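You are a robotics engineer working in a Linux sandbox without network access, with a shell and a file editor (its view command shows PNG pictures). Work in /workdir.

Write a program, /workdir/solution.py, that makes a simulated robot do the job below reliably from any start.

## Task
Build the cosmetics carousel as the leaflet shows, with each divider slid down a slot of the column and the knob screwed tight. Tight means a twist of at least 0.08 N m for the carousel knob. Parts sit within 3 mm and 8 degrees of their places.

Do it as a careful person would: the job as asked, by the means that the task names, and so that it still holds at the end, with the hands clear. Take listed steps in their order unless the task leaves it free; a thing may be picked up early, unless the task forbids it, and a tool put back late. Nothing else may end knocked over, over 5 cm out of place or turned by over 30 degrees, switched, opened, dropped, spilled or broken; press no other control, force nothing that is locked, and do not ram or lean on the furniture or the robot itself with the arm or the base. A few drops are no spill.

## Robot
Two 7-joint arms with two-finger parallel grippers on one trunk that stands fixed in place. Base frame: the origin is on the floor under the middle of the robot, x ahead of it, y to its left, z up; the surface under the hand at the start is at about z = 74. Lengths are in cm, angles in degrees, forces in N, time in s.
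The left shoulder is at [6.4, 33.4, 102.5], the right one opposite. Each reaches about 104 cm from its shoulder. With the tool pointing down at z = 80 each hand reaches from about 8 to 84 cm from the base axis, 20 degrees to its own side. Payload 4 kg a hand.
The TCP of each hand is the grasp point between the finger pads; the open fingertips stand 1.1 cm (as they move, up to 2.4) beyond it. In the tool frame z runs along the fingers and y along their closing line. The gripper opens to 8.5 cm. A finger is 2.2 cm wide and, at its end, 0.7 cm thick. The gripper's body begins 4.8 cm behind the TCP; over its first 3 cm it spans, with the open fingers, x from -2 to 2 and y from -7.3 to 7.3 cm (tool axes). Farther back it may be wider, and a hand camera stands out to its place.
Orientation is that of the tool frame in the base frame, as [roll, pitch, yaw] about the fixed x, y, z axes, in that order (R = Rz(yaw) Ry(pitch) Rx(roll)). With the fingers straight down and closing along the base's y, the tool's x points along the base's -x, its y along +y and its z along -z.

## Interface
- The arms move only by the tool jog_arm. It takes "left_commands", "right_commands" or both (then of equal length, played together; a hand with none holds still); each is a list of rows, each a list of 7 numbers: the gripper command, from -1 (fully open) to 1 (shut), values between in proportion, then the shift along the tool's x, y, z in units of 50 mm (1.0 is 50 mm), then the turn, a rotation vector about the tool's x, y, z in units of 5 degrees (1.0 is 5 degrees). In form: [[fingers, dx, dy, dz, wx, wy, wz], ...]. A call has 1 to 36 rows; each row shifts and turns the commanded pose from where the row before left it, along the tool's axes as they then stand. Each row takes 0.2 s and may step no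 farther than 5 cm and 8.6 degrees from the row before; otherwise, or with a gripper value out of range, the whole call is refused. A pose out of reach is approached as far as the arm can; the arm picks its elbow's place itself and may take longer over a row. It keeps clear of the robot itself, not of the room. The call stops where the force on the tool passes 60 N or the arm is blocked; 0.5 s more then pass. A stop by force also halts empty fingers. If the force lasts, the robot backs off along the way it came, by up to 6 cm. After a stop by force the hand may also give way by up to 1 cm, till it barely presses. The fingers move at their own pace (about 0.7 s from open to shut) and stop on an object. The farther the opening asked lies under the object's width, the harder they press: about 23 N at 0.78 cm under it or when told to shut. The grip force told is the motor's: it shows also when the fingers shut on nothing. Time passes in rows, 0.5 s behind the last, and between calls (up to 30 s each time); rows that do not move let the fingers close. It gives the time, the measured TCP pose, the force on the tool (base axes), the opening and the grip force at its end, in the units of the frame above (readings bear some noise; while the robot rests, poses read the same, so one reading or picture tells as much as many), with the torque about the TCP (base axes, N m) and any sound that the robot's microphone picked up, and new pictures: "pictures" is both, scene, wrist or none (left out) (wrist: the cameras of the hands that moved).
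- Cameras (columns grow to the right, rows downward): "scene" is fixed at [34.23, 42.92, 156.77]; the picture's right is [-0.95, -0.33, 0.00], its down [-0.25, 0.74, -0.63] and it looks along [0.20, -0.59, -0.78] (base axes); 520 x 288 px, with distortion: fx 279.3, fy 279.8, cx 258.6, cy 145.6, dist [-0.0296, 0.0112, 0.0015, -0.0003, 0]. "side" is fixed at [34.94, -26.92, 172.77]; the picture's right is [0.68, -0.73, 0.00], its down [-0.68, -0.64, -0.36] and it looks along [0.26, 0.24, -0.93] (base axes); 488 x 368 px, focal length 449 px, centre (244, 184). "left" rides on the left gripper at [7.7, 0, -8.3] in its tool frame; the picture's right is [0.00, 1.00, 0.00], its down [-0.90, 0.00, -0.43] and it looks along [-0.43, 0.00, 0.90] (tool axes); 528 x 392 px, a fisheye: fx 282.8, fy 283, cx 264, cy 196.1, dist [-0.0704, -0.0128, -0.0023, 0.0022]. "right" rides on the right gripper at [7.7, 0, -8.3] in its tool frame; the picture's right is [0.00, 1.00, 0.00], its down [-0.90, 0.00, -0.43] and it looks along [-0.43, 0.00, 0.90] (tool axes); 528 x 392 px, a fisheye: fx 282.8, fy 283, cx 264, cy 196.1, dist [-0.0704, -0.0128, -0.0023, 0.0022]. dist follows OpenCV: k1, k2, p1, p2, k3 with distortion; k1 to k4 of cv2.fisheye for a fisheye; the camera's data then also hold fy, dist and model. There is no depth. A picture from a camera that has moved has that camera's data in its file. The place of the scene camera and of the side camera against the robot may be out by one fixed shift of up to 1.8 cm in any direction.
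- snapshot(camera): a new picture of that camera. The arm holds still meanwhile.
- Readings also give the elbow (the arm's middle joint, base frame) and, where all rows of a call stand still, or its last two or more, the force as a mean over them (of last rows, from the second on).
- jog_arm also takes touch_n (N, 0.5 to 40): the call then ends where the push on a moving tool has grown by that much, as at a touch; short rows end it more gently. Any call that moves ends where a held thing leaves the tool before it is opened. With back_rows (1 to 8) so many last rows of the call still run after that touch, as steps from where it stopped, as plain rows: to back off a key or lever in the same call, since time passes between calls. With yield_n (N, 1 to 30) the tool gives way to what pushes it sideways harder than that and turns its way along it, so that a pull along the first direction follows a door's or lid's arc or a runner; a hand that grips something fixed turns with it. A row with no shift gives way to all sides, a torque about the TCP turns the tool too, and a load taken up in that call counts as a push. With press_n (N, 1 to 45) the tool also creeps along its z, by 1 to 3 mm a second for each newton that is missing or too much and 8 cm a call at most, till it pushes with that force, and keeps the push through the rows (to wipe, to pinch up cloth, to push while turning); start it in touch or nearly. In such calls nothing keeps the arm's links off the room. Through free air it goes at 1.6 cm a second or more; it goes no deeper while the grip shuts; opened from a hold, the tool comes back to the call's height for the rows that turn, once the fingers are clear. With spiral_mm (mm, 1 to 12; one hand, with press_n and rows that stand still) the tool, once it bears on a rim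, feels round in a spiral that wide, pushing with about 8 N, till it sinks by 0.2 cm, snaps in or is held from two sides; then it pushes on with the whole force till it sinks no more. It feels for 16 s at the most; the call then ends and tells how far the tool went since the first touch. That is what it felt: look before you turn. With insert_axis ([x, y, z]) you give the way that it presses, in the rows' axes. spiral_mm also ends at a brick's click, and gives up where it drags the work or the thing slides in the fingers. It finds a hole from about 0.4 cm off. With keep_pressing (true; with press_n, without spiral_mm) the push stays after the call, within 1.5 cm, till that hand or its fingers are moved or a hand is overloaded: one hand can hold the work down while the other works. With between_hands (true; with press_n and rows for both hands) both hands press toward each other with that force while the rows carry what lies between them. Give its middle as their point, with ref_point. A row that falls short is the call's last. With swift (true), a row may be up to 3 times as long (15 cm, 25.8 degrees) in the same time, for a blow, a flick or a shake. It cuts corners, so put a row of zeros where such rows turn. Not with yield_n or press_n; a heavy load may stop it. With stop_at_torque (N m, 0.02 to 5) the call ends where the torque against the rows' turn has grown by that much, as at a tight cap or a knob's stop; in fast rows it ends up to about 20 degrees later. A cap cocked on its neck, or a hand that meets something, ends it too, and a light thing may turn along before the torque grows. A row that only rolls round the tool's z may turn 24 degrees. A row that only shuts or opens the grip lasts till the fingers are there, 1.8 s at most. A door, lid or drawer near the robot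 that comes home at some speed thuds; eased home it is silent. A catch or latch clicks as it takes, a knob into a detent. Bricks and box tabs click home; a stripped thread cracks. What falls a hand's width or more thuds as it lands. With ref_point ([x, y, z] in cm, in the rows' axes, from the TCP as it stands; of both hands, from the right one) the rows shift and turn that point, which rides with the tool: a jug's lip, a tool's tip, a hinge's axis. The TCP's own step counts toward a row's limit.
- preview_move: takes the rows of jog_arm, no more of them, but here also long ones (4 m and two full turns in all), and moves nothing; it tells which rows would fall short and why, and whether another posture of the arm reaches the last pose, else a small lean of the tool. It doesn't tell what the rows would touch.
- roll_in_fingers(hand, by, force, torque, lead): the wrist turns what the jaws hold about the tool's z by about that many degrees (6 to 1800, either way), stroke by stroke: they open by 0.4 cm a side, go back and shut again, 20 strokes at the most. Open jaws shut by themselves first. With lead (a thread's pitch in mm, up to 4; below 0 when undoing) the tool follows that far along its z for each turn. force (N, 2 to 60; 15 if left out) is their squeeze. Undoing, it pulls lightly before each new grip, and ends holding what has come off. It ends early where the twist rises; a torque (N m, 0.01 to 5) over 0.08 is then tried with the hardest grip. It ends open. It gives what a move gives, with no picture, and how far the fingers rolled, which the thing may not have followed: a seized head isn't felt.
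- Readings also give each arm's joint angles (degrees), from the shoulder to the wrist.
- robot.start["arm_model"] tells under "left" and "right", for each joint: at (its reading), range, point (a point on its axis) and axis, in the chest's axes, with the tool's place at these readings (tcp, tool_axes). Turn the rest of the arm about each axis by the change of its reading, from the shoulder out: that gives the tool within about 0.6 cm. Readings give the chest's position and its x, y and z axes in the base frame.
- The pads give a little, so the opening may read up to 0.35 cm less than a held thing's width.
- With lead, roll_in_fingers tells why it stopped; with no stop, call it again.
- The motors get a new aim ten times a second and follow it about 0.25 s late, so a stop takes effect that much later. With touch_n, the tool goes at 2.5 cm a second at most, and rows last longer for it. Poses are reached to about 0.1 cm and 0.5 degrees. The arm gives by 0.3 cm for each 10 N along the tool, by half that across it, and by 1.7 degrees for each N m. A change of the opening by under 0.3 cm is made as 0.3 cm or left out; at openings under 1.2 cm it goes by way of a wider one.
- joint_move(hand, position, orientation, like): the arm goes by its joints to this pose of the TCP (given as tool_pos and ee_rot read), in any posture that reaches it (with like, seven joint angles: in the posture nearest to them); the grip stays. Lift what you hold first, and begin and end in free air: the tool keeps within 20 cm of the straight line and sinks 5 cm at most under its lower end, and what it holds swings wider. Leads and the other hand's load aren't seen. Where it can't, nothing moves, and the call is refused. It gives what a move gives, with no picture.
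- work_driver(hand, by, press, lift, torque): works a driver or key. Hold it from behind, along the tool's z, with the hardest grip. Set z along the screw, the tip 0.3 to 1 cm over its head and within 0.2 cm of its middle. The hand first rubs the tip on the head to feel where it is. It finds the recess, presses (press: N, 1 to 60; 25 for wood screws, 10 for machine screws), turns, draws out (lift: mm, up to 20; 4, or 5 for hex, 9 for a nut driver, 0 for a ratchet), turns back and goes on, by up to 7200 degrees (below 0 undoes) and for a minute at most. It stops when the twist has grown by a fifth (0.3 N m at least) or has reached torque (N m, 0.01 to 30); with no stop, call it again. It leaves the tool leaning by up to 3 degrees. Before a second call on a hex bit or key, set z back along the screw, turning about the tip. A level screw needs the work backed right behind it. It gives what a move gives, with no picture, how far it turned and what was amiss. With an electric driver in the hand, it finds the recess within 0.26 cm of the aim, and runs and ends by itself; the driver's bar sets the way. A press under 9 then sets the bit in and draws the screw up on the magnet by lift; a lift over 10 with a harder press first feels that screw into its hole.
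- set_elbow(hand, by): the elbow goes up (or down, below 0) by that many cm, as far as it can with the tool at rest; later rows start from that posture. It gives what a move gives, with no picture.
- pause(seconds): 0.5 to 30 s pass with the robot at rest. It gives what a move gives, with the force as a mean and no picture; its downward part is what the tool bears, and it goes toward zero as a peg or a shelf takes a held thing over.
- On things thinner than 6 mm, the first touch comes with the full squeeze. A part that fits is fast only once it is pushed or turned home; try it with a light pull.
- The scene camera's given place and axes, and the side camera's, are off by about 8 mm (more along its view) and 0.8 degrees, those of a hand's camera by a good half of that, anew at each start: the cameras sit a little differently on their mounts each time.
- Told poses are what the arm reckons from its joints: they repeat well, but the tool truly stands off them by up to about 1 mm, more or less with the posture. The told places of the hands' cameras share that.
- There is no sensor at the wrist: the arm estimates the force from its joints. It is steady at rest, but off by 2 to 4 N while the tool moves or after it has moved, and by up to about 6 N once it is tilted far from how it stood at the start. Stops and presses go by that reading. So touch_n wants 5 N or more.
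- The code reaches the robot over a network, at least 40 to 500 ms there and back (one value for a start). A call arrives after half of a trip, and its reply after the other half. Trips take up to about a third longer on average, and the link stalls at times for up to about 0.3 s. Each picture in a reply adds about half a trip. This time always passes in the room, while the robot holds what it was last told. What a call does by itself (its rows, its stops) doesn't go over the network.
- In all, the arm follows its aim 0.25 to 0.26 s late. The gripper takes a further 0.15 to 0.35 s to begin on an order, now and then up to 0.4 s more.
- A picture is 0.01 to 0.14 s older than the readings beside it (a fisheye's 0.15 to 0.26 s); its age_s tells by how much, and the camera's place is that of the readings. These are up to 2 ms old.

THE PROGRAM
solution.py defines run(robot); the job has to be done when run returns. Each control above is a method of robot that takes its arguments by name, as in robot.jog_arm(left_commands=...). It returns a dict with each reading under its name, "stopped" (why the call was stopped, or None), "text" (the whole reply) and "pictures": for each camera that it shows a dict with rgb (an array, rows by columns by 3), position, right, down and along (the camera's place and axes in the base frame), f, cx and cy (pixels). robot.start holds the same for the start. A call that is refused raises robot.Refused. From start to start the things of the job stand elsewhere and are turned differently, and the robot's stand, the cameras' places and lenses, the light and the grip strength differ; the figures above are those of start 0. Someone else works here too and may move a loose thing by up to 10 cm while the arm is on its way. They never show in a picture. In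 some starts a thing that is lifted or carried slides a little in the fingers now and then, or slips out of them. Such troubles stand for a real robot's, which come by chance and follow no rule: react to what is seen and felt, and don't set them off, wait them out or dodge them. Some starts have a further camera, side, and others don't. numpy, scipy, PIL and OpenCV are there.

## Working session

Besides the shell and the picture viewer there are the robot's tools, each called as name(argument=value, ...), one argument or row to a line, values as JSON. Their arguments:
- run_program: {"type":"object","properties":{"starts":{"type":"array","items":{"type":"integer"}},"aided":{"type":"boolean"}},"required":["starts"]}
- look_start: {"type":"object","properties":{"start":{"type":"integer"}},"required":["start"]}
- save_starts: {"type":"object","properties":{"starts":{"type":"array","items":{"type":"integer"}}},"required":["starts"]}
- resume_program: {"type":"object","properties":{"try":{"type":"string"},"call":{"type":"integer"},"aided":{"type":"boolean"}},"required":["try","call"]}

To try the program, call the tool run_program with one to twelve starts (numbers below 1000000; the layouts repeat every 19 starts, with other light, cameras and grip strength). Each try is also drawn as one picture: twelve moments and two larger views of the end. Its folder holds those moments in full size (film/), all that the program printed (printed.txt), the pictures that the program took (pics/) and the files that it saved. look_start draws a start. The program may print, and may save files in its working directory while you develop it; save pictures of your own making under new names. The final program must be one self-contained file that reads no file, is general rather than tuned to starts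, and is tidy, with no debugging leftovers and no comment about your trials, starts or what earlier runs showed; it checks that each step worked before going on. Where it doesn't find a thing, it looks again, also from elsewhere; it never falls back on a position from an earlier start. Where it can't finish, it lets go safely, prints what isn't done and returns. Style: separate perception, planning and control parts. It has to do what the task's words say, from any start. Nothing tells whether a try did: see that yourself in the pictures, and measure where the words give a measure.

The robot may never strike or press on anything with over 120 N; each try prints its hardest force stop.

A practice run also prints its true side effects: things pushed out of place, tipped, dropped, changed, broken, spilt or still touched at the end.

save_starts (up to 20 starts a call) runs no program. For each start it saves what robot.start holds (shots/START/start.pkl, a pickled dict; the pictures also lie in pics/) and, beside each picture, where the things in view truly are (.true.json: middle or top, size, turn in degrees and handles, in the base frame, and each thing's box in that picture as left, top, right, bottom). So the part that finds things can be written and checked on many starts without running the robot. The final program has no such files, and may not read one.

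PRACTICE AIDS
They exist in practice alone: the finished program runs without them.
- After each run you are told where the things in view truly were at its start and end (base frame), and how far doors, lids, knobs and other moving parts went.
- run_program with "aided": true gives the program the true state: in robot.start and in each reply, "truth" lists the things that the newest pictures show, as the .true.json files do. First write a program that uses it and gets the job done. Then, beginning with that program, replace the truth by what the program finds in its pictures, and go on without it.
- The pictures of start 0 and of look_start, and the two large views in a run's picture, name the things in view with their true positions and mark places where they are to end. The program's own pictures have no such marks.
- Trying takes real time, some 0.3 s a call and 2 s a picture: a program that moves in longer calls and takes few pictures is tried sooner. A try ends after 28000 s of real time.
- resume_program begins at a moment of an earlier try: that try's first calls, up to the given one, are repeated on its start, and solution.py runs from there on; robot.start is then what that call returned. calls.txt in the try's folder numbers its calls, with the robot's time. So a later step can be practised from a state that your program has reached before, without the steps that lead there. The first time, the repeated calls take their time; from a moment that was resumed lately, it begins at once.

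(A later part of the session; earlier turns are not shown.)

View /workdir/v/a.png

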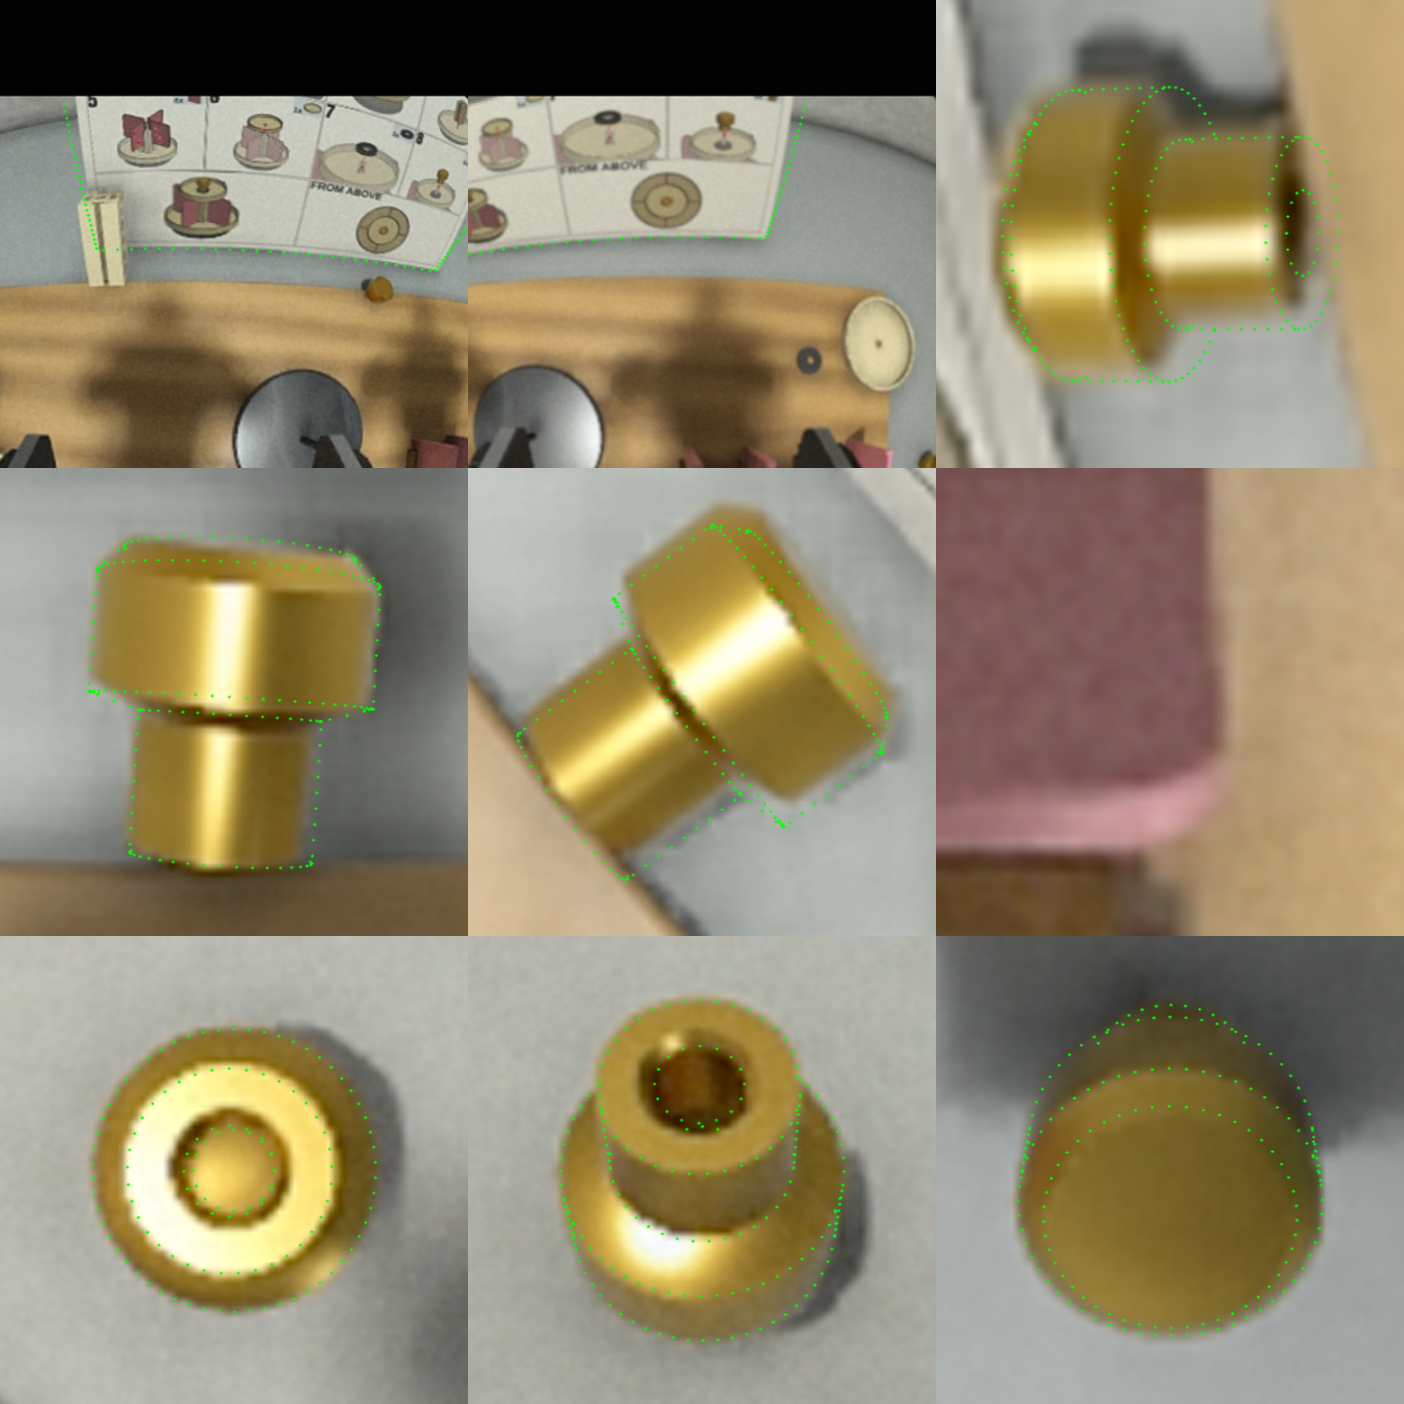

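```bash
cd /workdir && wc -l src/*.py dev/*.py && cat src/00_head.py src/10_shapes.py src/12_models.py
```

```text
  133 src/00_head.py
  103 src/10_shapes.py
  103 src/12_models.py
  273 src/20_view.py
   40 src/22_camera.py
  161 src/24_search.py
   56 src/30_reach.py
   81 src/40_control.py
   13 dev/a1.py
   40 dev/base.py
   43 dev/base2.py
   45 dev/c1.py
   64 dev/cal1.py
    8 dev/crop.py
   26 dev/e1.py
   55 dev/e2.py
   60 dev/e3.py
   13 dev/f1.py
   65 dev/f2.py
   70 dev/f3.py
   17 dev/lib.py
    3 dev/m2.py
   12 dev/mont.py
   12 dev/ov1.py
   19 dev/ov2.py
    9 dev/ov3.py
   12 dev/r1.py
   24 dev/sv.py
   20 dev/t1.py
   10 dev/t2.py
   21 dev/t3.py
   20 dev/t4.py
 1631 total
"""Builds the cosmetics carousel: foot, bearing, large dish, column, four dividers, small dish,
washer and knob, in the leaflet's order.

Lengths are in cm, angles in degrees, poses are 4 x 4 matrices in the base frame. The file has
these parts: geometry, models, perception, planning, control, and the job itself.
"""
import functools
import itertools

import cv2
import numpy as np
from scipy import ndimage
from scipy.spatial.transform import Rotation

# ==================================================================================================
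# Geometry
# ==================================================================================================

UP = np.array([0.0, 0.0, 1.0])
TOOL_DOWN = np.diag([1.0, -1.0, -1.0])


def pose(position=(0, 0, 0), rotation=None):
    matrix = np.eye(4)
    matrix[:3, 3] = position
    if rotation is not None:
        matrix[:3, :3] = rotation
    return matrix


def inverse(matrix):
    return pose(-matrix[:3, :3].T @ matrix[:3, 3], matrix[:3, :3].T)


def apply(matrix, points):
    """Moves points by a pose; a stack of poses gives a stack of point sets."""
    if matrix.ndim == 2:
        return points @ matrix[:3, :3].T + matrix[:3, 3]
    return points @ matrix[:, :3, :3].transpose(0, 2, 1) + matrix[:, None, :3, 3]


def shifted(matrix, shift):
    result = matrix.copy()
    result[..., :3, 3] += shift
    return result


def raised(matrix, height):
    return shifted(matrix, height * UP)


def at_height(matrix, z):
    return raised(matrix, z - matrix[2, 3])


def turn(vector):
    """The rotation matrix of a rotation vector in degrees."""
    return cv2.Rodrigues(np.radians(np.asarray(vector, float)))[0]


def turn_vector(rotation):
    return Rotation.from_matrix(rotation).as_rotvec(degrees=True)


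def spin(angle):
    return turn(angle * UP)


def unit(vector):
    return vector / np.maximum(np.linalg.norm(vector, axis=-1, keepdims=True), 1e-9)


def wrap(angle, period=360.0):
    return (angle + period / 2) % period - period / 2


def bearing_of(vector):
    """The compass direction of a vector's level part."""
    return np.degrees(np.arctan2(vector[..., 1], vector[..., 0]))


def heading(angle):
    return spin(angle)[:, 0]


def angle_between(a, b):
    return float(np.degrees(np.arccos(np.clip(unit(a) @ unit(b), -1, 1))))


def turn_onto(a, b):
    """The shortest rotation that takes direction a to direction b."""
    axis = np.cross(a, b)
    if np.linalg.norm(axis) < 1e-9:
        axis = np.cross(a, [0.6, 0.8, 0.0]) + np.cross(a, UP)
    return turn(unit(axis) * angle_between(a, b))


def facing(azimuth, lean=0.0, roll=0.0):
    """Tool orientation: fingers down, the camera's side toward the azimuth. A lean above zero
    swings the fingers that way and so lifts the camera."""
    return spin(azimuth) @ turn([0, -lean, 0]) @ turn([roll, 0, 0]) @ TOOL_DOWN


def facing_angles(rotation):
    return Rotation.from_matrix(rotation @ TOOL_DOWN).as_euler("ZYX", degrees=True) * [1, -1, 1]


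def level_gap(a, b):
    """The level distance between two poses."""
    return float(np.linalg.norm(a[:2, 3] - b[:2, 3]))


def grid(*axes):
    return np.stack(np.meshgrid(*axes, indexing="ij"), -1).reshape(-1, len(axes))


def spread(half, step):
    count = int(round(half / step))
    return np.arange(-count, count + 1) * step


def thinned(points, count):
    """At most so many of the rows, evenly spread."""
    return points[np.random.default_rng(0).permutation(len(points))[:count]]


def along_line(a, b, spacing):
    """Points spread between a and b, clear of both ends."""
    a, b = np.asarray(a, float), np.asarray(b, float)
    count = max(1, int(round(np.linalg.norm(b - a) / spacing)))
    return a + (b - a) * ((np.arange(count) + 0.5) / count)[:, None]


# ==================================================================================================
# Models of the parts and of the hand
# ==================================================================================================


class Shape:
    """A solid that is made from flat outlines (the first is its rim, the others are holes)."""

    def __init__(self, outlines, colour, spacing, cell):
        self.outlines = [np.array(outline, float) for outline in outlines]
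        self.colour, self.spacing, self.cell = colour, spacing, cell
        self.low = self.outlines[0].min(0) - 2.0
        size = np.ceil((self.outlines[0].max(0) + 2.0 - self.low) / cell).astype(int) + 1
        mask = np.zeros(size[::-1], np.uint8)
        for index, outline in enumerate(self.outlines):
            corners = np.round((outline - self.low) / cell * 16).astype(np.int32)
            cv2.fillPoly(mask, [corners], int(index == 0), shift=4)
        outside, inside = (cv2.distanceTransform(m, cv2.DIST_L2, 5) for m in (1 - mask, mask))
        self.field = (outside - np.maximum(inside - 1, 0)) * cell

    def flat_distance(self, a, b):
        a, b = (a - self.low[0]) / self.cell, (b - self.low[1]) / self.cell
        rows, columns = self.field.shape
        i, j = np.clip(a, 0, columns - 1), np.clip(b, 0, rows - 1)
        beyond = np.hypot(a - i, b - j) * self.cell
        return self.field[(j + 0.5).astype(np.intp), (i + 0.5).astype(np.intp)] + beyond

    def sides(self):
        for outline in self.outlines:
            yield from zip(outline, np.roll(outline, -1, 0))


class Turned(Shape):
    """An outline of (radius, z), listed counter-clockwise, that is turned about z."""

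    round = True

    def __init__(self, outline, colour, spacing, rings=None):
        super().__init__([[(r if r > 0 else -1, z) for r, z in outline]], colour, spacing, 0.025)
        self.outlines = [np.array(outline, float)]
        self.half = np.abs(self.outlines[0]).max(0)[[0, 0, 1]]
        self.radius = float(np.linalg.norm(self.outlines[0], axis=1).max())
        circles = [self.circle(r, z, spacing) for r, z in rings or outline if r > 0]
        self.points = np.vstack(circles)
        self.tangents = unit(np.cross(UP, self.points))
        self.skin = np.vstack([self.circle(r, z, 1.5 * spacing) for a, b in self.sides()
                               for r, z in along_line(a, b, 1.5 * spacing) if r > 0])

    @staticmethod
    def circle(radius, z, spacing):
        angles = np.linspace(0, 2 * np.pi, max(16, int(2 * np.pi * radius / spacing)), False)
        return np.c_[radius * np.cos(angles), radius * np.sin(angles), np.full(len(angles), z)]

    def distance(self, points):
        return self.flat_distance(np.hypot(points[..., 0], points[..., 1]), points[..., 2])

    def edges(self, eye):
        """Points and directions of the rims, and of the outline as it is seen from the eye."""
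        points, tangents = [self.points], [self.tangents]
        for (r0, z0), (r1, z1) in self.sides():
            if z1 - z0 < 0.15 or max(r0, r1) == 0:
                continue
            cosine = (r0 + (r1 - r0) / (z1 - z0) * (eye[2] - z0)) / (np.hypot(*eye[:2]) + 1e-9)
            for sign in (-1, 1) if abs(cosine) < 1 else ():
                angle = np.arctan2(eye[1], eye[0]) + sign * np.arccos(cosine)
                ends = [np.array([r * np.cos(angle), r * np.sin(angle), z])
                        for r, z in ((r0, z0), (r1, z1))]
                points.append(along_line(*ends, min(self.spacing, 0.25)))
                tangents.append(np.tile(unit(ends[1] - ends[0]), (len(points[-1]), 1)))
        return np.vstack(points), np.vstack(tangents)


class Drawn(Shape):
    """Outlines in x and y that are drawn out along z."""

    round = False

    def __init__(self, outlines, height, colour, spacing, cell=0.025):
        super().__init__(outlines, colour, spacing, cell)
        self.half = np.r_[np.abs(self.outlines[0]).max(0), height / 2]
        self.radius = float(np.linalg.norm(self.half))
        top, lines = height / 2, []
        for a, b in self.sides():
            lines += [((*a, z), (*b, z), spacing / 2) for z in (-top, top)]
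        lines += [((*a, -top), (*a, top), spacing) for a in self.outlines[0]]
        runs = [along_line(*line) for line in lines]
        self.points = np.vstack(runs)
        self.tangents = np.vstack([np.tile(unit(np.subtract(b, a)), (len(run), 1))
                                   for (a, b, _), run in zip(lines, runs)])
        cells = grid(*(along_line([-h], [h], 1.5 * spacing)[:, 0] for h in self.half))
        ends = cells[(cells[:, 2] == cells[0, 2]) & (self.distance(cells) < 0), :2]
        walls = np.vstack([along_line(a, b, 1.5 * spacing) for a, b in self.sides()])
        self.skin = np.array([(*p, z) for p in walls for z in np.unique(cells[:, 2])]
                             + [(*p, z) for p in ends for z in (-top, top)])

    def distance(self, points):
        flat = self.flat_distance(points[..., 0], points[..., 1])
        return np.maximum(flat, np.abs(points[..., 2]) - self.half[2])

    def edges(self, eye):
        return self.points, self.tangents


def dish(radius, height):
    low, high, floor, inner = -height / 2, height / 2, 0.4 - height / 2, radius - 0.3
    return Turned([(BORE, low), (radius, low), (radius, high), (inner, high), (inner, floor),
                   (BORE, floor)], "cream", 0.5)


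def ring(radius, height, colour, spacing):
    low, high = -height / 2, height / 2
    return Turned([(BORE, low), (radius, low), (radius, high), (BORE, high)], colour, spacing)


def slab(length, width, height, colour, spacing):
    corners = np.array([(-1, -1), (1, -1), (1, 1), (-1, 1)]) * (length / 2, width / 2)
    return Drawn([corners], height, colour, spacing, 0.1)


def slotted_outline():
    slot = [(1.8, -1.8), (1.8, -0.28), (1.45, -0.28), (1.45, -0.55), (0.9, -0.55), (0.9, 0.55),
            (1.45, 0.55), (1.45, 0.28), (1.8, 0.28)]
    return [spin(angle)[:2, :2] @ corner for angle in (0, 90, 180, 270) for corner in slot]


BORE = 0.47
FOOT = Turned([(0, -7), (7, -7), (7, -5.7), (6.7, -5.4), (0.4, -5.4), (0.4, 7), (0, 7)], "dark", 0.5)
BEARING = ring(2.5, 0.9, "steel", 0.25)
LARGE_DISH = dish(8.4, 2.2)
COLUMN = Drawn([slotted_outline(), Turned.circle(BORE, 0, 0.2)[:, :2]], 9.0, "cream", 0.4)
DIVIDER = Drawn([[(-3.4, -0.2), (3.1, -0.2), (3.1, -0.45), (3.4, -0.45), (3.4, 0.45), (3.1, 0.45),
                  (3.1, 0.2), (-3.4, 0.2)]], 8.9, "pink", 0.4)
SMALL_DISH = dish(5.15, 1.5)
WASHER = ring(1.3, 0.4, "dark", 0.2)
KNOB = Turned([(0.4, -1.5), (0.9, -1.5), (0.9, -0.1), (1.4, 0.05), (1.4, 1.25), (1.15, 1.5),
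               (0, 1.5), (0, 0), (0.4, 0)], "gold", 0.15)
BOARD = slab(27, 78, 0.9, "wood", 1.5)
HOLDER = slab(5.4, 2.4, 1.9, "wood", 1.0)
LEAFLET = Drawn([[(-9.65, -13.25), (9.65, -13.25), (0, 13.25)]], 42, "paper", 1.5, 0.1)

OPEN = 8.5
TOOL_LENGTH = 31.0
# Straight stretches of one open finger's outline, as pairs of ends in the tool frame.
FINGER_OUTLINE = np.array([
    (1.042, -4.942, 0.768, 1.018, -4.393, 0.791), (0.704, -4.263, 1.040, -0.904, -4.264, 0.992),
    (-1.061, -4.263, 0.853, -1.076, -4.262, -2.137), (0.728, -5.553, -1.906, 0.704, -5.563, 0.149),
    (0.775, -6.628, -3.453, 0.749, -6.097, -3.237), (1.223, -7.058, -6.261, 1.219, -7.306, -4.375),
    (1.698, -3.130, -4.749, 1.724, -2.271, -5.757), (1.747, -3.354, -6.272, 1.722, -3.903, -5.632),
    (1.069, -1.130, -4.932, 1.039, -0.643, -4.940), (1.057, -0.408, -5.034, 1.045, -0.017, -5.126),
    (-1.024, -6.109, -4.077, -1.142, -6.019, -5.302), (1.236, -7.106, -3.642, 1.238, -6.685, -3.526),
]).reshape(-1, 2, 3)


def finger_tip(width):
    """How far the finger tips stand beyond the TCP at an opening."""
    return float(np.sqrt(5.706 ** 2 - (width / 2 - 0.5) ** 2) - 3.25)


def block(x, y, z):
    """A box, as a pose and half sizes, from its ranges along the three axes."""
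    ranges = np.array([x, y, z], float)
    return pose(ranges.mean(1)), np.abs(ranges[:, 1] - ranges[:, 0]) / 2


def link(a, b, half_x):
    """The box of a finger link between two pivots in the tool's y and z."""
    way = b - a
    frame = pose([0, *(a + b) / 2], turn([bearing_of(way), 0, 0]))
    return frame, np.array([half_x, np.linalg.norm(way) / 2 + 0.45, 0.58])


def gripper_boxes(width):
    """The boxes of the fingers and the palm at an opening; pads and finger backs come first."""
    tip, gap = finger_tip(width), width / 2
    swing = 0.58 - np.arcsin((gap - 0.55) / 5.76)
    ends, links = [], []
    for side in (np.array([1, 1]), np.array([-1, 1])):
        knuckle, heel = side * (gap + 0.77, tip - 4.45), side * (gap + 2.57, tip - 5.1)
        crank = side * (3.06 + 3.17 * np.cos(swing), 3.17 * np.sin(swing) - 8.36)
        ends += [block((-1.1, 1.1), side[0] * np.array([gap, gap + 0.72]), (tip - 3.75, tip)),
                 block((-0.8, 0.8), side[0] * np.array([gap + 0.7, gap + 1.35]), (tip - 4.4, tip - 0.75))]
        links += [link(side * (1.32, -7.76), knuckle, 1.8), link(knuckle, heel, 0.9),
                  link(crank, heel, 1.35), link(side * (3.06, -8.36), crank, 1.35)]
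    return ends + links + [block((-2, 2), (-2.5, 2.5), (-7.8, -4.8))]


def box_skin(box, spacing):
    frame, half = box
    cells = grid(*(np.linspace(-h, h, int(np.ceil(2 * h / spacing)) + 1) for h in half))
    return apply(frame, cells[np.any(np.abs(cells) > half - 1e-6, axis=1)])


@functools.lru_cache(maxsize=None)
def hand_skin(width):
    """Points all over the hand, its camera and the wrist, and the room that each is to keep."""
    boxes = gripper_boxes(width)
    boxes += [block((-3.2, 3.2), (-3.8, 3.8), (-10, -7.8)), block((-5.5, -3), (-1.7, 1.7), (-12, -8)),
              block((6.2, 10), (-1.7, 1.7), (-11.6, -7.8)), block((3, 7), (-1.2, 1.2), (-12, -10)),
              block((4, 8.3), (-4.7, 4.7), (-21, -13.5))]
    fingers = np.vstack([box_skin(box, 0.6) for box in boxes[:4]])
    body = np.vstack([box_skin(box, 1.3) for box in boxes[4:]]
                     + [Turned.circle(3.9, z, 1.2) for z in (-10, -11.3, -12.6)]
                     + [Turned.circle(5.0, z, 2.0) for z in np.arange(-36.0, -13.0, 2.0)])
    return np.vstack([fingers, body]), np.r_[np.full(len(fingers), 0.1), 0.3 - 0.04 * body[:, 2]]
```

```bash
cd /workdir && cat src/20_view.py src/22_camera.py
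```

```text
# ==================================================================================================
# Perception: pictures, and fitting models to their edges
# ==================================================================================================


IMAGE_CIRCLE = 272
EDGE_SCALE = 6.0
CHANCE = 0.22
TABLE_GUESS = 74.0
# The usual ranges of redness, yellowness and lightness of each surface.
COLOURS = {
    "paper": ((0.01, 0.04), (0.035, 0.1), (-0.4, 0.3)),
    "steel": ((0.035, 0.1), (-0.01, 0.1), (-0.8, 0.0)),
    "dark": ((0.0, 0.08), (-0.05, 0.12), (-3.0, -0.5)),
    "cream": ((-0.03, 0.03), (0.14, 0.33), (-1.2, 0.6)),
    "wood": ((0.045, 0.1), (0.33, 0.55), (-1.4, 0.1)),
    "gold": ((-0.4, 0.04), (0.62, 2.0), (-1.8, 0.3)),
    "pink": ((0.25, 0.7), (-0.1, 0.25), (-2.0, 0.1)),
    "blue": ((-1.2, -0.15), (-0.8, -0.12), (-2.0, 0.1)),
}
COLOUR_NOISE = (0.02, 0.035, 0.15)


def lookup(image, pixels):
    """Bilinear samples of an image at pixel places of any shape; zero outside of it."""
    flat = pixels.reshape(-1, 2).astype(np.float32)
    width = 1024 if len(flat) > 1024 else max(len(flat), 1)
    padded = np.zeros((max(1, -(-len(flat) // width)) * width, 2), np.float32)
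    padded[:len(flat)] = flat
    values = cv2.remap(image, padded.reshape(-1, width, 2), None, cv2.INTER_LINEAR)
    return values.reshape(len(padded), -1)[:len(flat)].reshape(pixels.shape[:-1] + image.shape[2:])


def told_pose(picture):
    axes = np.column_stack([picture[name] for name in ("right", "down", "along")])
    left, _, right = np.linalg.svd(axes)
    return pose(picture["position"], left @ right)


class View:
    """A picture of a hand camera, with its lens, its mount, the tool's pose and the opening."""

    def __init__(self, picture, mount, tool, width, grey=None):
        self.rgb = np.asarray(picture["rgb"], np.uint8)
        self.camera, self.tool, self.grey = tool @ mount, tool, grey
        self.boxes = gripper_boxes(width)
        self.focus = np.array([picture["f"], picture.get("fy", picture["f"])], float)
        self.centre = np.array([picture["cx"], picture["cy"]], float)
        self.size = np.array(self.rgb.shape[1::-1])
        self.dist = np.asarray(picture["dist"], float)
        self.cache = {}

    @property
    def eye(self):
        return self.camera[:3, 3]

    def project(self, points):
        """Pixel places of points, through the fisheye lens."""
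        local = (points - self.eye) @ self.camera[:3, :3]
        radius = np.hypot(local[..., 0], local[..., 1]) + 1e-9
        angle = np.minimum(np.arctan2(radius, local[..., 2]), 1.4)
        k, s = self.dist, angle * angle
        scale = angle * (1 + s * (k[0] + s * (k[1] + s * (k[2] + s * k[3])))) / radius
        return local[..., :2] * scale[..., None] * self.focus + self.centre

    def in_frame(self, pixels, border=4):
        inside = np.all((pixels >= border) & (pixels <= self.size - 1 - border), -1)
        return inside & (np.linalg.norm(pixels - self.centre, axis=-1) < IMAGE_CIRCLE - border)

    def scale(self, point):
        """Pixels to the centimetre at a point."""
        return self.focus[0] / np.linalg.norm(point - self.eye)

    def clear(self):
        """A map that is 1 where the picture shows the room and not the hand or the lens's rim."""
        if "clear" not in self.cache:
            mask = self.in_frame(np.indices(self.size).T).astype(np.uint8).copy()
            for frame, half in self.boxes:
                corners = self.project(apply(self.tool, box_skin((frame, half + 0.12), 1.5)))
                cv2.fillConvexPoly(mask, cv2.convexHull(corners.astype(np.int32)), 0)
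            self.cache["clear"] = mask.astype(np.float32)
        return self.cache["clear"]

    def likeness(self, colour):
        """A map from 0 to 1 of how well each pixel has a colour. Glare may be any light colour."""
        if colour not in self.cache:
            smooth = cv2.GaussianBlur(self.rgb.astype(np.float32), (0, 0), 0.9)
            red, green, blue = np.log((smooth + 4) / self.grey.astype(np.float32)).transpose(2, 0, 1)
            hues = (red - green + 0.45 * (blue - green), green - blue, green)
            off = sum(np.square((hue - np.clip(hue, *limits)) / noise)
                      for hue, limits, noise in zip(hues, COLOURS[colour], COLOUR_NOISE))
            glare = 0.6 * (smooth[..., 1] > 244) * (COLOURS[colour][2][1] > 0.2)
            self.cache[colour] = np.maximum(1 / np.square(np.square(1 + off / 3)), glare).astype(np.float32)
        return self.cache[colour]

    def behind_hand(self, points, margin=0.12):
        """Which of the points are hidden by the hand that carries the camera."""
        to_tool = inverse(self.tool)
        eye = apply(to_tool, self.eye)
        rays = apply(to_tool, points) - eye
        hidden = np.zeros(len(points), bool)
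        for frame, half in self.boxes:
            start = (eye - frame[:3, 3]) @ frame[:3, :3]
            way = rays @ frame[:3, :3] + 1e-9
            a, b = (-half - margin - start) / way, (half + margin - start) / way
            enter, leave = np.minimum(a, b).max(1), np.maximum(a, b).min(1)
            hidden |= (enter < leave) & (enter < 1) & (leave > 0)
        return hidden

    def tones(self):
        """The picture, smoothed a little, on a scale that evens out light and shade."""
        if "tones" not in self.cache:
            smooth = cv2.GaussianBlur(self.rgb.astype(np.float32), (0, 0), 0.7)
            self.cache["tones"] = np.sqrt(smooth + 8) * 16
        return self.cache["tones"]

    def grain(self, blur):
        """Two maps, the cosine and sine of twice the edge direction, weighted by edge strength."""
        if blur not in self.cache:
            if blur:
                self.cache[blur] = cv2.GaussianBlur(self.grain(0), (0, 0), blur) * np.hypot(1, blur * 0.7)
            else:
                gx, gy = (cv2.Scharr(self.tones(), -1, *d, scale=1 / 32) for d in ((1, 0), (0, 1)))
                xx, yy, xy = ((a * b).sum(2) for a, b in ((gx, gx), (gy, gy), (gx, gy)))
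                self.cache[0] = np.dstack([xx - yy, 2 * xy]) / (xx + yy + EDGE_SCALE ** 2)[..., None]
        return self.cache[blur]

    def edge_marks(self, points, tangents):
        """Pixel places and unit normals of edge points."""
        pixels = self.project(points)
        way = unit(self.project(points + 0.02 * tangents) - pixels)
        return pixels, np.stack([-way[..., 1], way[..., 0]], -1)

    def evidence(self, points, tangents, blur=0):
        """From -1 to 1 for each edge point: does the picture have an edge there, running so?"""
        pixels, normals = self.edge_marks(points, tangents)
        grain = lookup(self.grain(blur), pixels)
        x, y = normals[..., 0], normals[..., 1]
        return grain[..., 0] * (x * x - y * y) + grain[..., 1] * 2 * x * y

    def find_edges(self, pixels, normals, reach, rising=False):
        """The three strongest edges across each mark: their offsets along the normal and their
        strengths. With rising, only steps from dark to bright count."""
        steps = np.arange(-reach - 1.5, reach + 1.6, 0.5)
        sideways = np.stack([normals[:, 1], -normals[:, 0]], -1)[:, None]
        line = pixels[:, None] + steps[:, None] * normals[:, None]
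        profile = sum(lookup(self.tones(), line + k * sideways) for k in (-1, 0, 1)) / 3
        slope = profile[:, 2:] - profile[:, :-2]
        strength = np.maximum(slope.sum(2), 0) / 3 ** 0.5 if rising else np.linalg.norm(slope, axis=2)
        strength = ndimage.gaussian_filter1d(strength, 0.8, axis=1, mode="nearest")
        before, middle, after = strength[:, :-2], strength[:, 1:-1], strength[:, 2:]
        peaks = np.where((middle > before) & (middle >= after), middle, 0)
        fine = 0.25 * (before - after) / np.minimum(before - 2 * middle + after, -1e-6)
        best = np.argsort(-peaks, axis=1)[:, :3]
        offsets = np.take_along_axis(steps[2:-2] + np.clip(fine, -0.5, 0.5), best, 1)
        return offsets, np.take_along_axis(peaks, best, 1)


class Thing:
    """A shape at a pose."""

    def __init__(self, name, shape, place):
        self.name, self.shape, self.pose = name, shape, place

    @property
    def position(self):
        return self.pose[:3, 3]

    @property
    def axis(self):
        return self.pose[:3, 2]

    def moved(self, place):
        return Thing(self.name, self.shape, place)

    def distance(self, points):
        return self.shape.distance((points - self.position) @ self.pose[:3, :3])

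    def skin(self):
        return apply(self.pose, self.shape.skin)

    def hides(self, points, eye, depth=0.03):
        """Which of the points lie behind this thing, seen from the eye."""
        rays = unit(eye - points)
        towards = self.position - points
        middle = (towards * rays).sum(1)
        half = np.sqrt(np.maximum(self.shape.radius ** 2 - (towards ** 2).sum(1) + middle ** 2, 0))
        first = np.maximum(middle - half, 0.06)
        last = np.minimum(middle + half, np.linalg.norm(eye - points, axis=1))
        near = np.flatnonzero((half > 0) & (last > first))
        steps = np.linspace(0, 1, int(np.clip(self.shape.radius * 8, 20, 64))) ** 1.5
        lengths = first[near, None] + (last - first)[near, None] * steps
        hidden = np.zeros(len(points), bool)
        probes = points[near, None] + lengths[..., None] * rays[near, None]
        hidden[near] = self.distance(probes).min(1) < -depth
        return hidden

    def in_sight(self, view, points, others):
        """Indices of those of this thing's points that the view shows."""
        seen = np.flatnonzero(view.in_frame(view.project(points)) & ~view.behind_hand(points))
        for thing in (self, *others):
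            seen = seen[~thing.hides(points[seen], view.eye, 0.03 if thing is self else 0.0)]
        return seen

    def visible_edges(self, view, others=(), most=None):
        """Edge points and directions, in this thing's frame, that the view shows."""
        points, tangents = self.shape.edges(apply(inverse(self.pose), view.eye))
        some = thinned(np.arange(len(points)), most)
        seen = some[self.in_sight(view, apply(self.pose, points[some]), others)]
        return points[seen], tangents[seen]


def nudged(place, step):
    """A pose moved by step: a shift, then a rotation vector about the pose's own origin."""
    return pose(place[:3, 3] + step[:3], turn(step[3:]) @ place[:3, :3])


class Marks:
    """Model edge points, and the picture edges that were found across them."""

    def __init__(self, view, place, points, tangents, reach, rising=False):
        self.view, self.points = view, points
        self.pixels, self.normals = view.edge_marks(apply(place, points), tangents @ place[:3, :3].T)
        self.offsets, strengths = view.find_edges(self.pixels, self.normals, reach, rising)
        self.trust = strengths ** 2 / (strengths ** 2 + EDGE_SCALE ** 2)
        self.trust[strengths < 0.3 * EDGE_SCALE] = 0

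    def across(self, place):
        moved = self.view.project(apply(place, self.points)) - self.pixels
        return (moved * self.normals).sum(-1)

    def slopes(self, place):
        """How the marks move across their edges with each part of a nudge."""
        steps = np.stack([nudged(place, step) for step in np.eye(6) * 0.01])
        return ((self.across(steps) - self.across(place)) / 0.01).T

    def misses(self, place, width):
        """For each mark the way to its likeliest edge, in pixels, and a weight from 0 to 1."""
        gaps = self.offsets - self.across(place)[:, None]
        weights = self.trust / (1 + (gaps / width) ** 2) ** 2
        best = weights.argmax(1)[:, None]
        return np.take_along_axis(gaps, best, 1)[:, 0], np.take_along_axis(weights, best, 1)[:, 0]


def settle(marks, place, prior, doubt, widths):
    """Robust Gauss-Newton steps that pull a pose onto its marks. It stays near the prior pose as
    doubt says: the spread of each part of a nudge."""
    slopes = np.vstack([mark.slopes(place) for mark in marks])
    stiffness = 1 / np.square(np.asarray(doubt, float))
    for width in widths:
        gaps, weights = np.hstack([mark.misses(place, width) for mark in marks])
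        drift = np.r_[place[:3, 3] - prior[:3, 3], turn_vector(place[:3, :3] @ prior[:3, :3].T)]
        weighted = slopes.T * weights
        step = np.linalg.solve(weighted @ slopes + np.diag(stiffness), weighted @ gaps - stiffness * drift)
        place = nudged(place, step)
    return place


def fit(thing, views, doubt, others=(), reach=4, prior=None):
    """Refines a thing's pose on the edges of the views. Returns the moved thing and its support:
    how much of its edges the pictures bear out beyond chance, about 0.5 for a clear sight."""
    prior = thing.pose if prior is None else prior
    for span, widths in ((reach, (reach, reach * 0.7, reach * 0.5, 1.5)), (2.5, (1.5, 1.0, 0.8, 0.8))):
        edges = [(view, *thing.visible_edges(view, others)) for view in views]
        marks = [Marks(view, thing.pose, p, t, span) for view, p, t in edges if len(p) >= 8]
        if not marks:
            return thing, 0.0
        thing = thing.moved(settle(marks, thing.pose, prior, doubt, widths))
    weights = np.hstack([mark.misses(thing.pose, 1.5)[1] for mark in marks])
    usual = 0.25 * len(thing.shape.points) * len(marks)
    return thing, float(2 * np.sum(weights - CHANCE) / (len(weights) + usual))


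class Camera:
    """A hand camera. Where it truly sits on the hand is found from the open fingers' outline, and
    its colour cast from the bare table."""

    def __init__(self, picture, tool):
        self.told_mount = inverse(tool) @ told_pose(picture)
        self.mount, self.grey = self.told_mount, None

    def view(self, picture, width):
        tool = told_pose(picture) @ inverse(self.told_mount)
        return View(picture, self.mount, tool, width, self.grey)

    def find_mount(self, pictures):
        views = [View(picture, self.told_mount, np.eye(4), OPEN) for picture in pictures]
        eye = pose(views[0].eye)
        ends = np.concatenate([FINGER_OUTLINE[:, ::-1], FINGER_OUTLINE * [1, -1, 1]])
        points = np.linspace(ends[:, 0], ends[:, 1], 8).reshape(-1, 3) - eye[:3, 3]
        tangents = np.tile(unit(ends[:, 1] - ends[:, 0]), (8, 1))
        shifts = grid(spread(1.2, 0.15), spread(1.2, 0.15), spread(1.2, 0.3)) + eye[:3, 3]
        pixels, normals = views[0].edge_marks(points[48:144] + shifts[:, None], tangents[48:144])
        steps = sum(np.tanh((lookup(view.tones(), pixels + 3 * normals)
                             - lookup(view.tones(), pixels - 3 * normals)).mean(2) / 30) for view in views)
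        place = pose(shifts[steps.mean(1).argmax()])
        for reach, widths in ((8, (8, 6, 4)), (6, (4, 3, 3)), (4, (3, 2, 1.5)), (2.5, (1.0, 0.7, 0.5, 0.5))):
            marks = [Marks(view, place, points, tangents, reach, rising=True) for view in views]
            place = settle(marks, place, eye, [0.7] * 6, widths)
        self.mount = eye @ inverse(place) @ self.told_mount

    def find_grey(self, pictures):
        """The commonest nearly colourless tone on the near part of the table."""
        points, samples = grid(np.arange(28.0, 50), np.arange(-50.0, 50), [TABLE_GUESS]), []
        for view in (self.view(picture, OPEN) for picture in pictures):
            pixels = view.project(points)
            samples.append(lookup(view.rgb, pixels[lookup(view.clear(), pixels) > 0.99]))
        samples = np.vstack(samples).astype(float) + 4
        tints = np.log(samples[:, [0, 2]] / samples[:, [1]])
        usable = (np.abs(tints).max(1) < 0.25) & (samples.min(1) > 70) & (samples.max(1) < 250)
        self.grey = np.median(samples[usable], 0) if usable.any() else np.full(3, 190.0)
```

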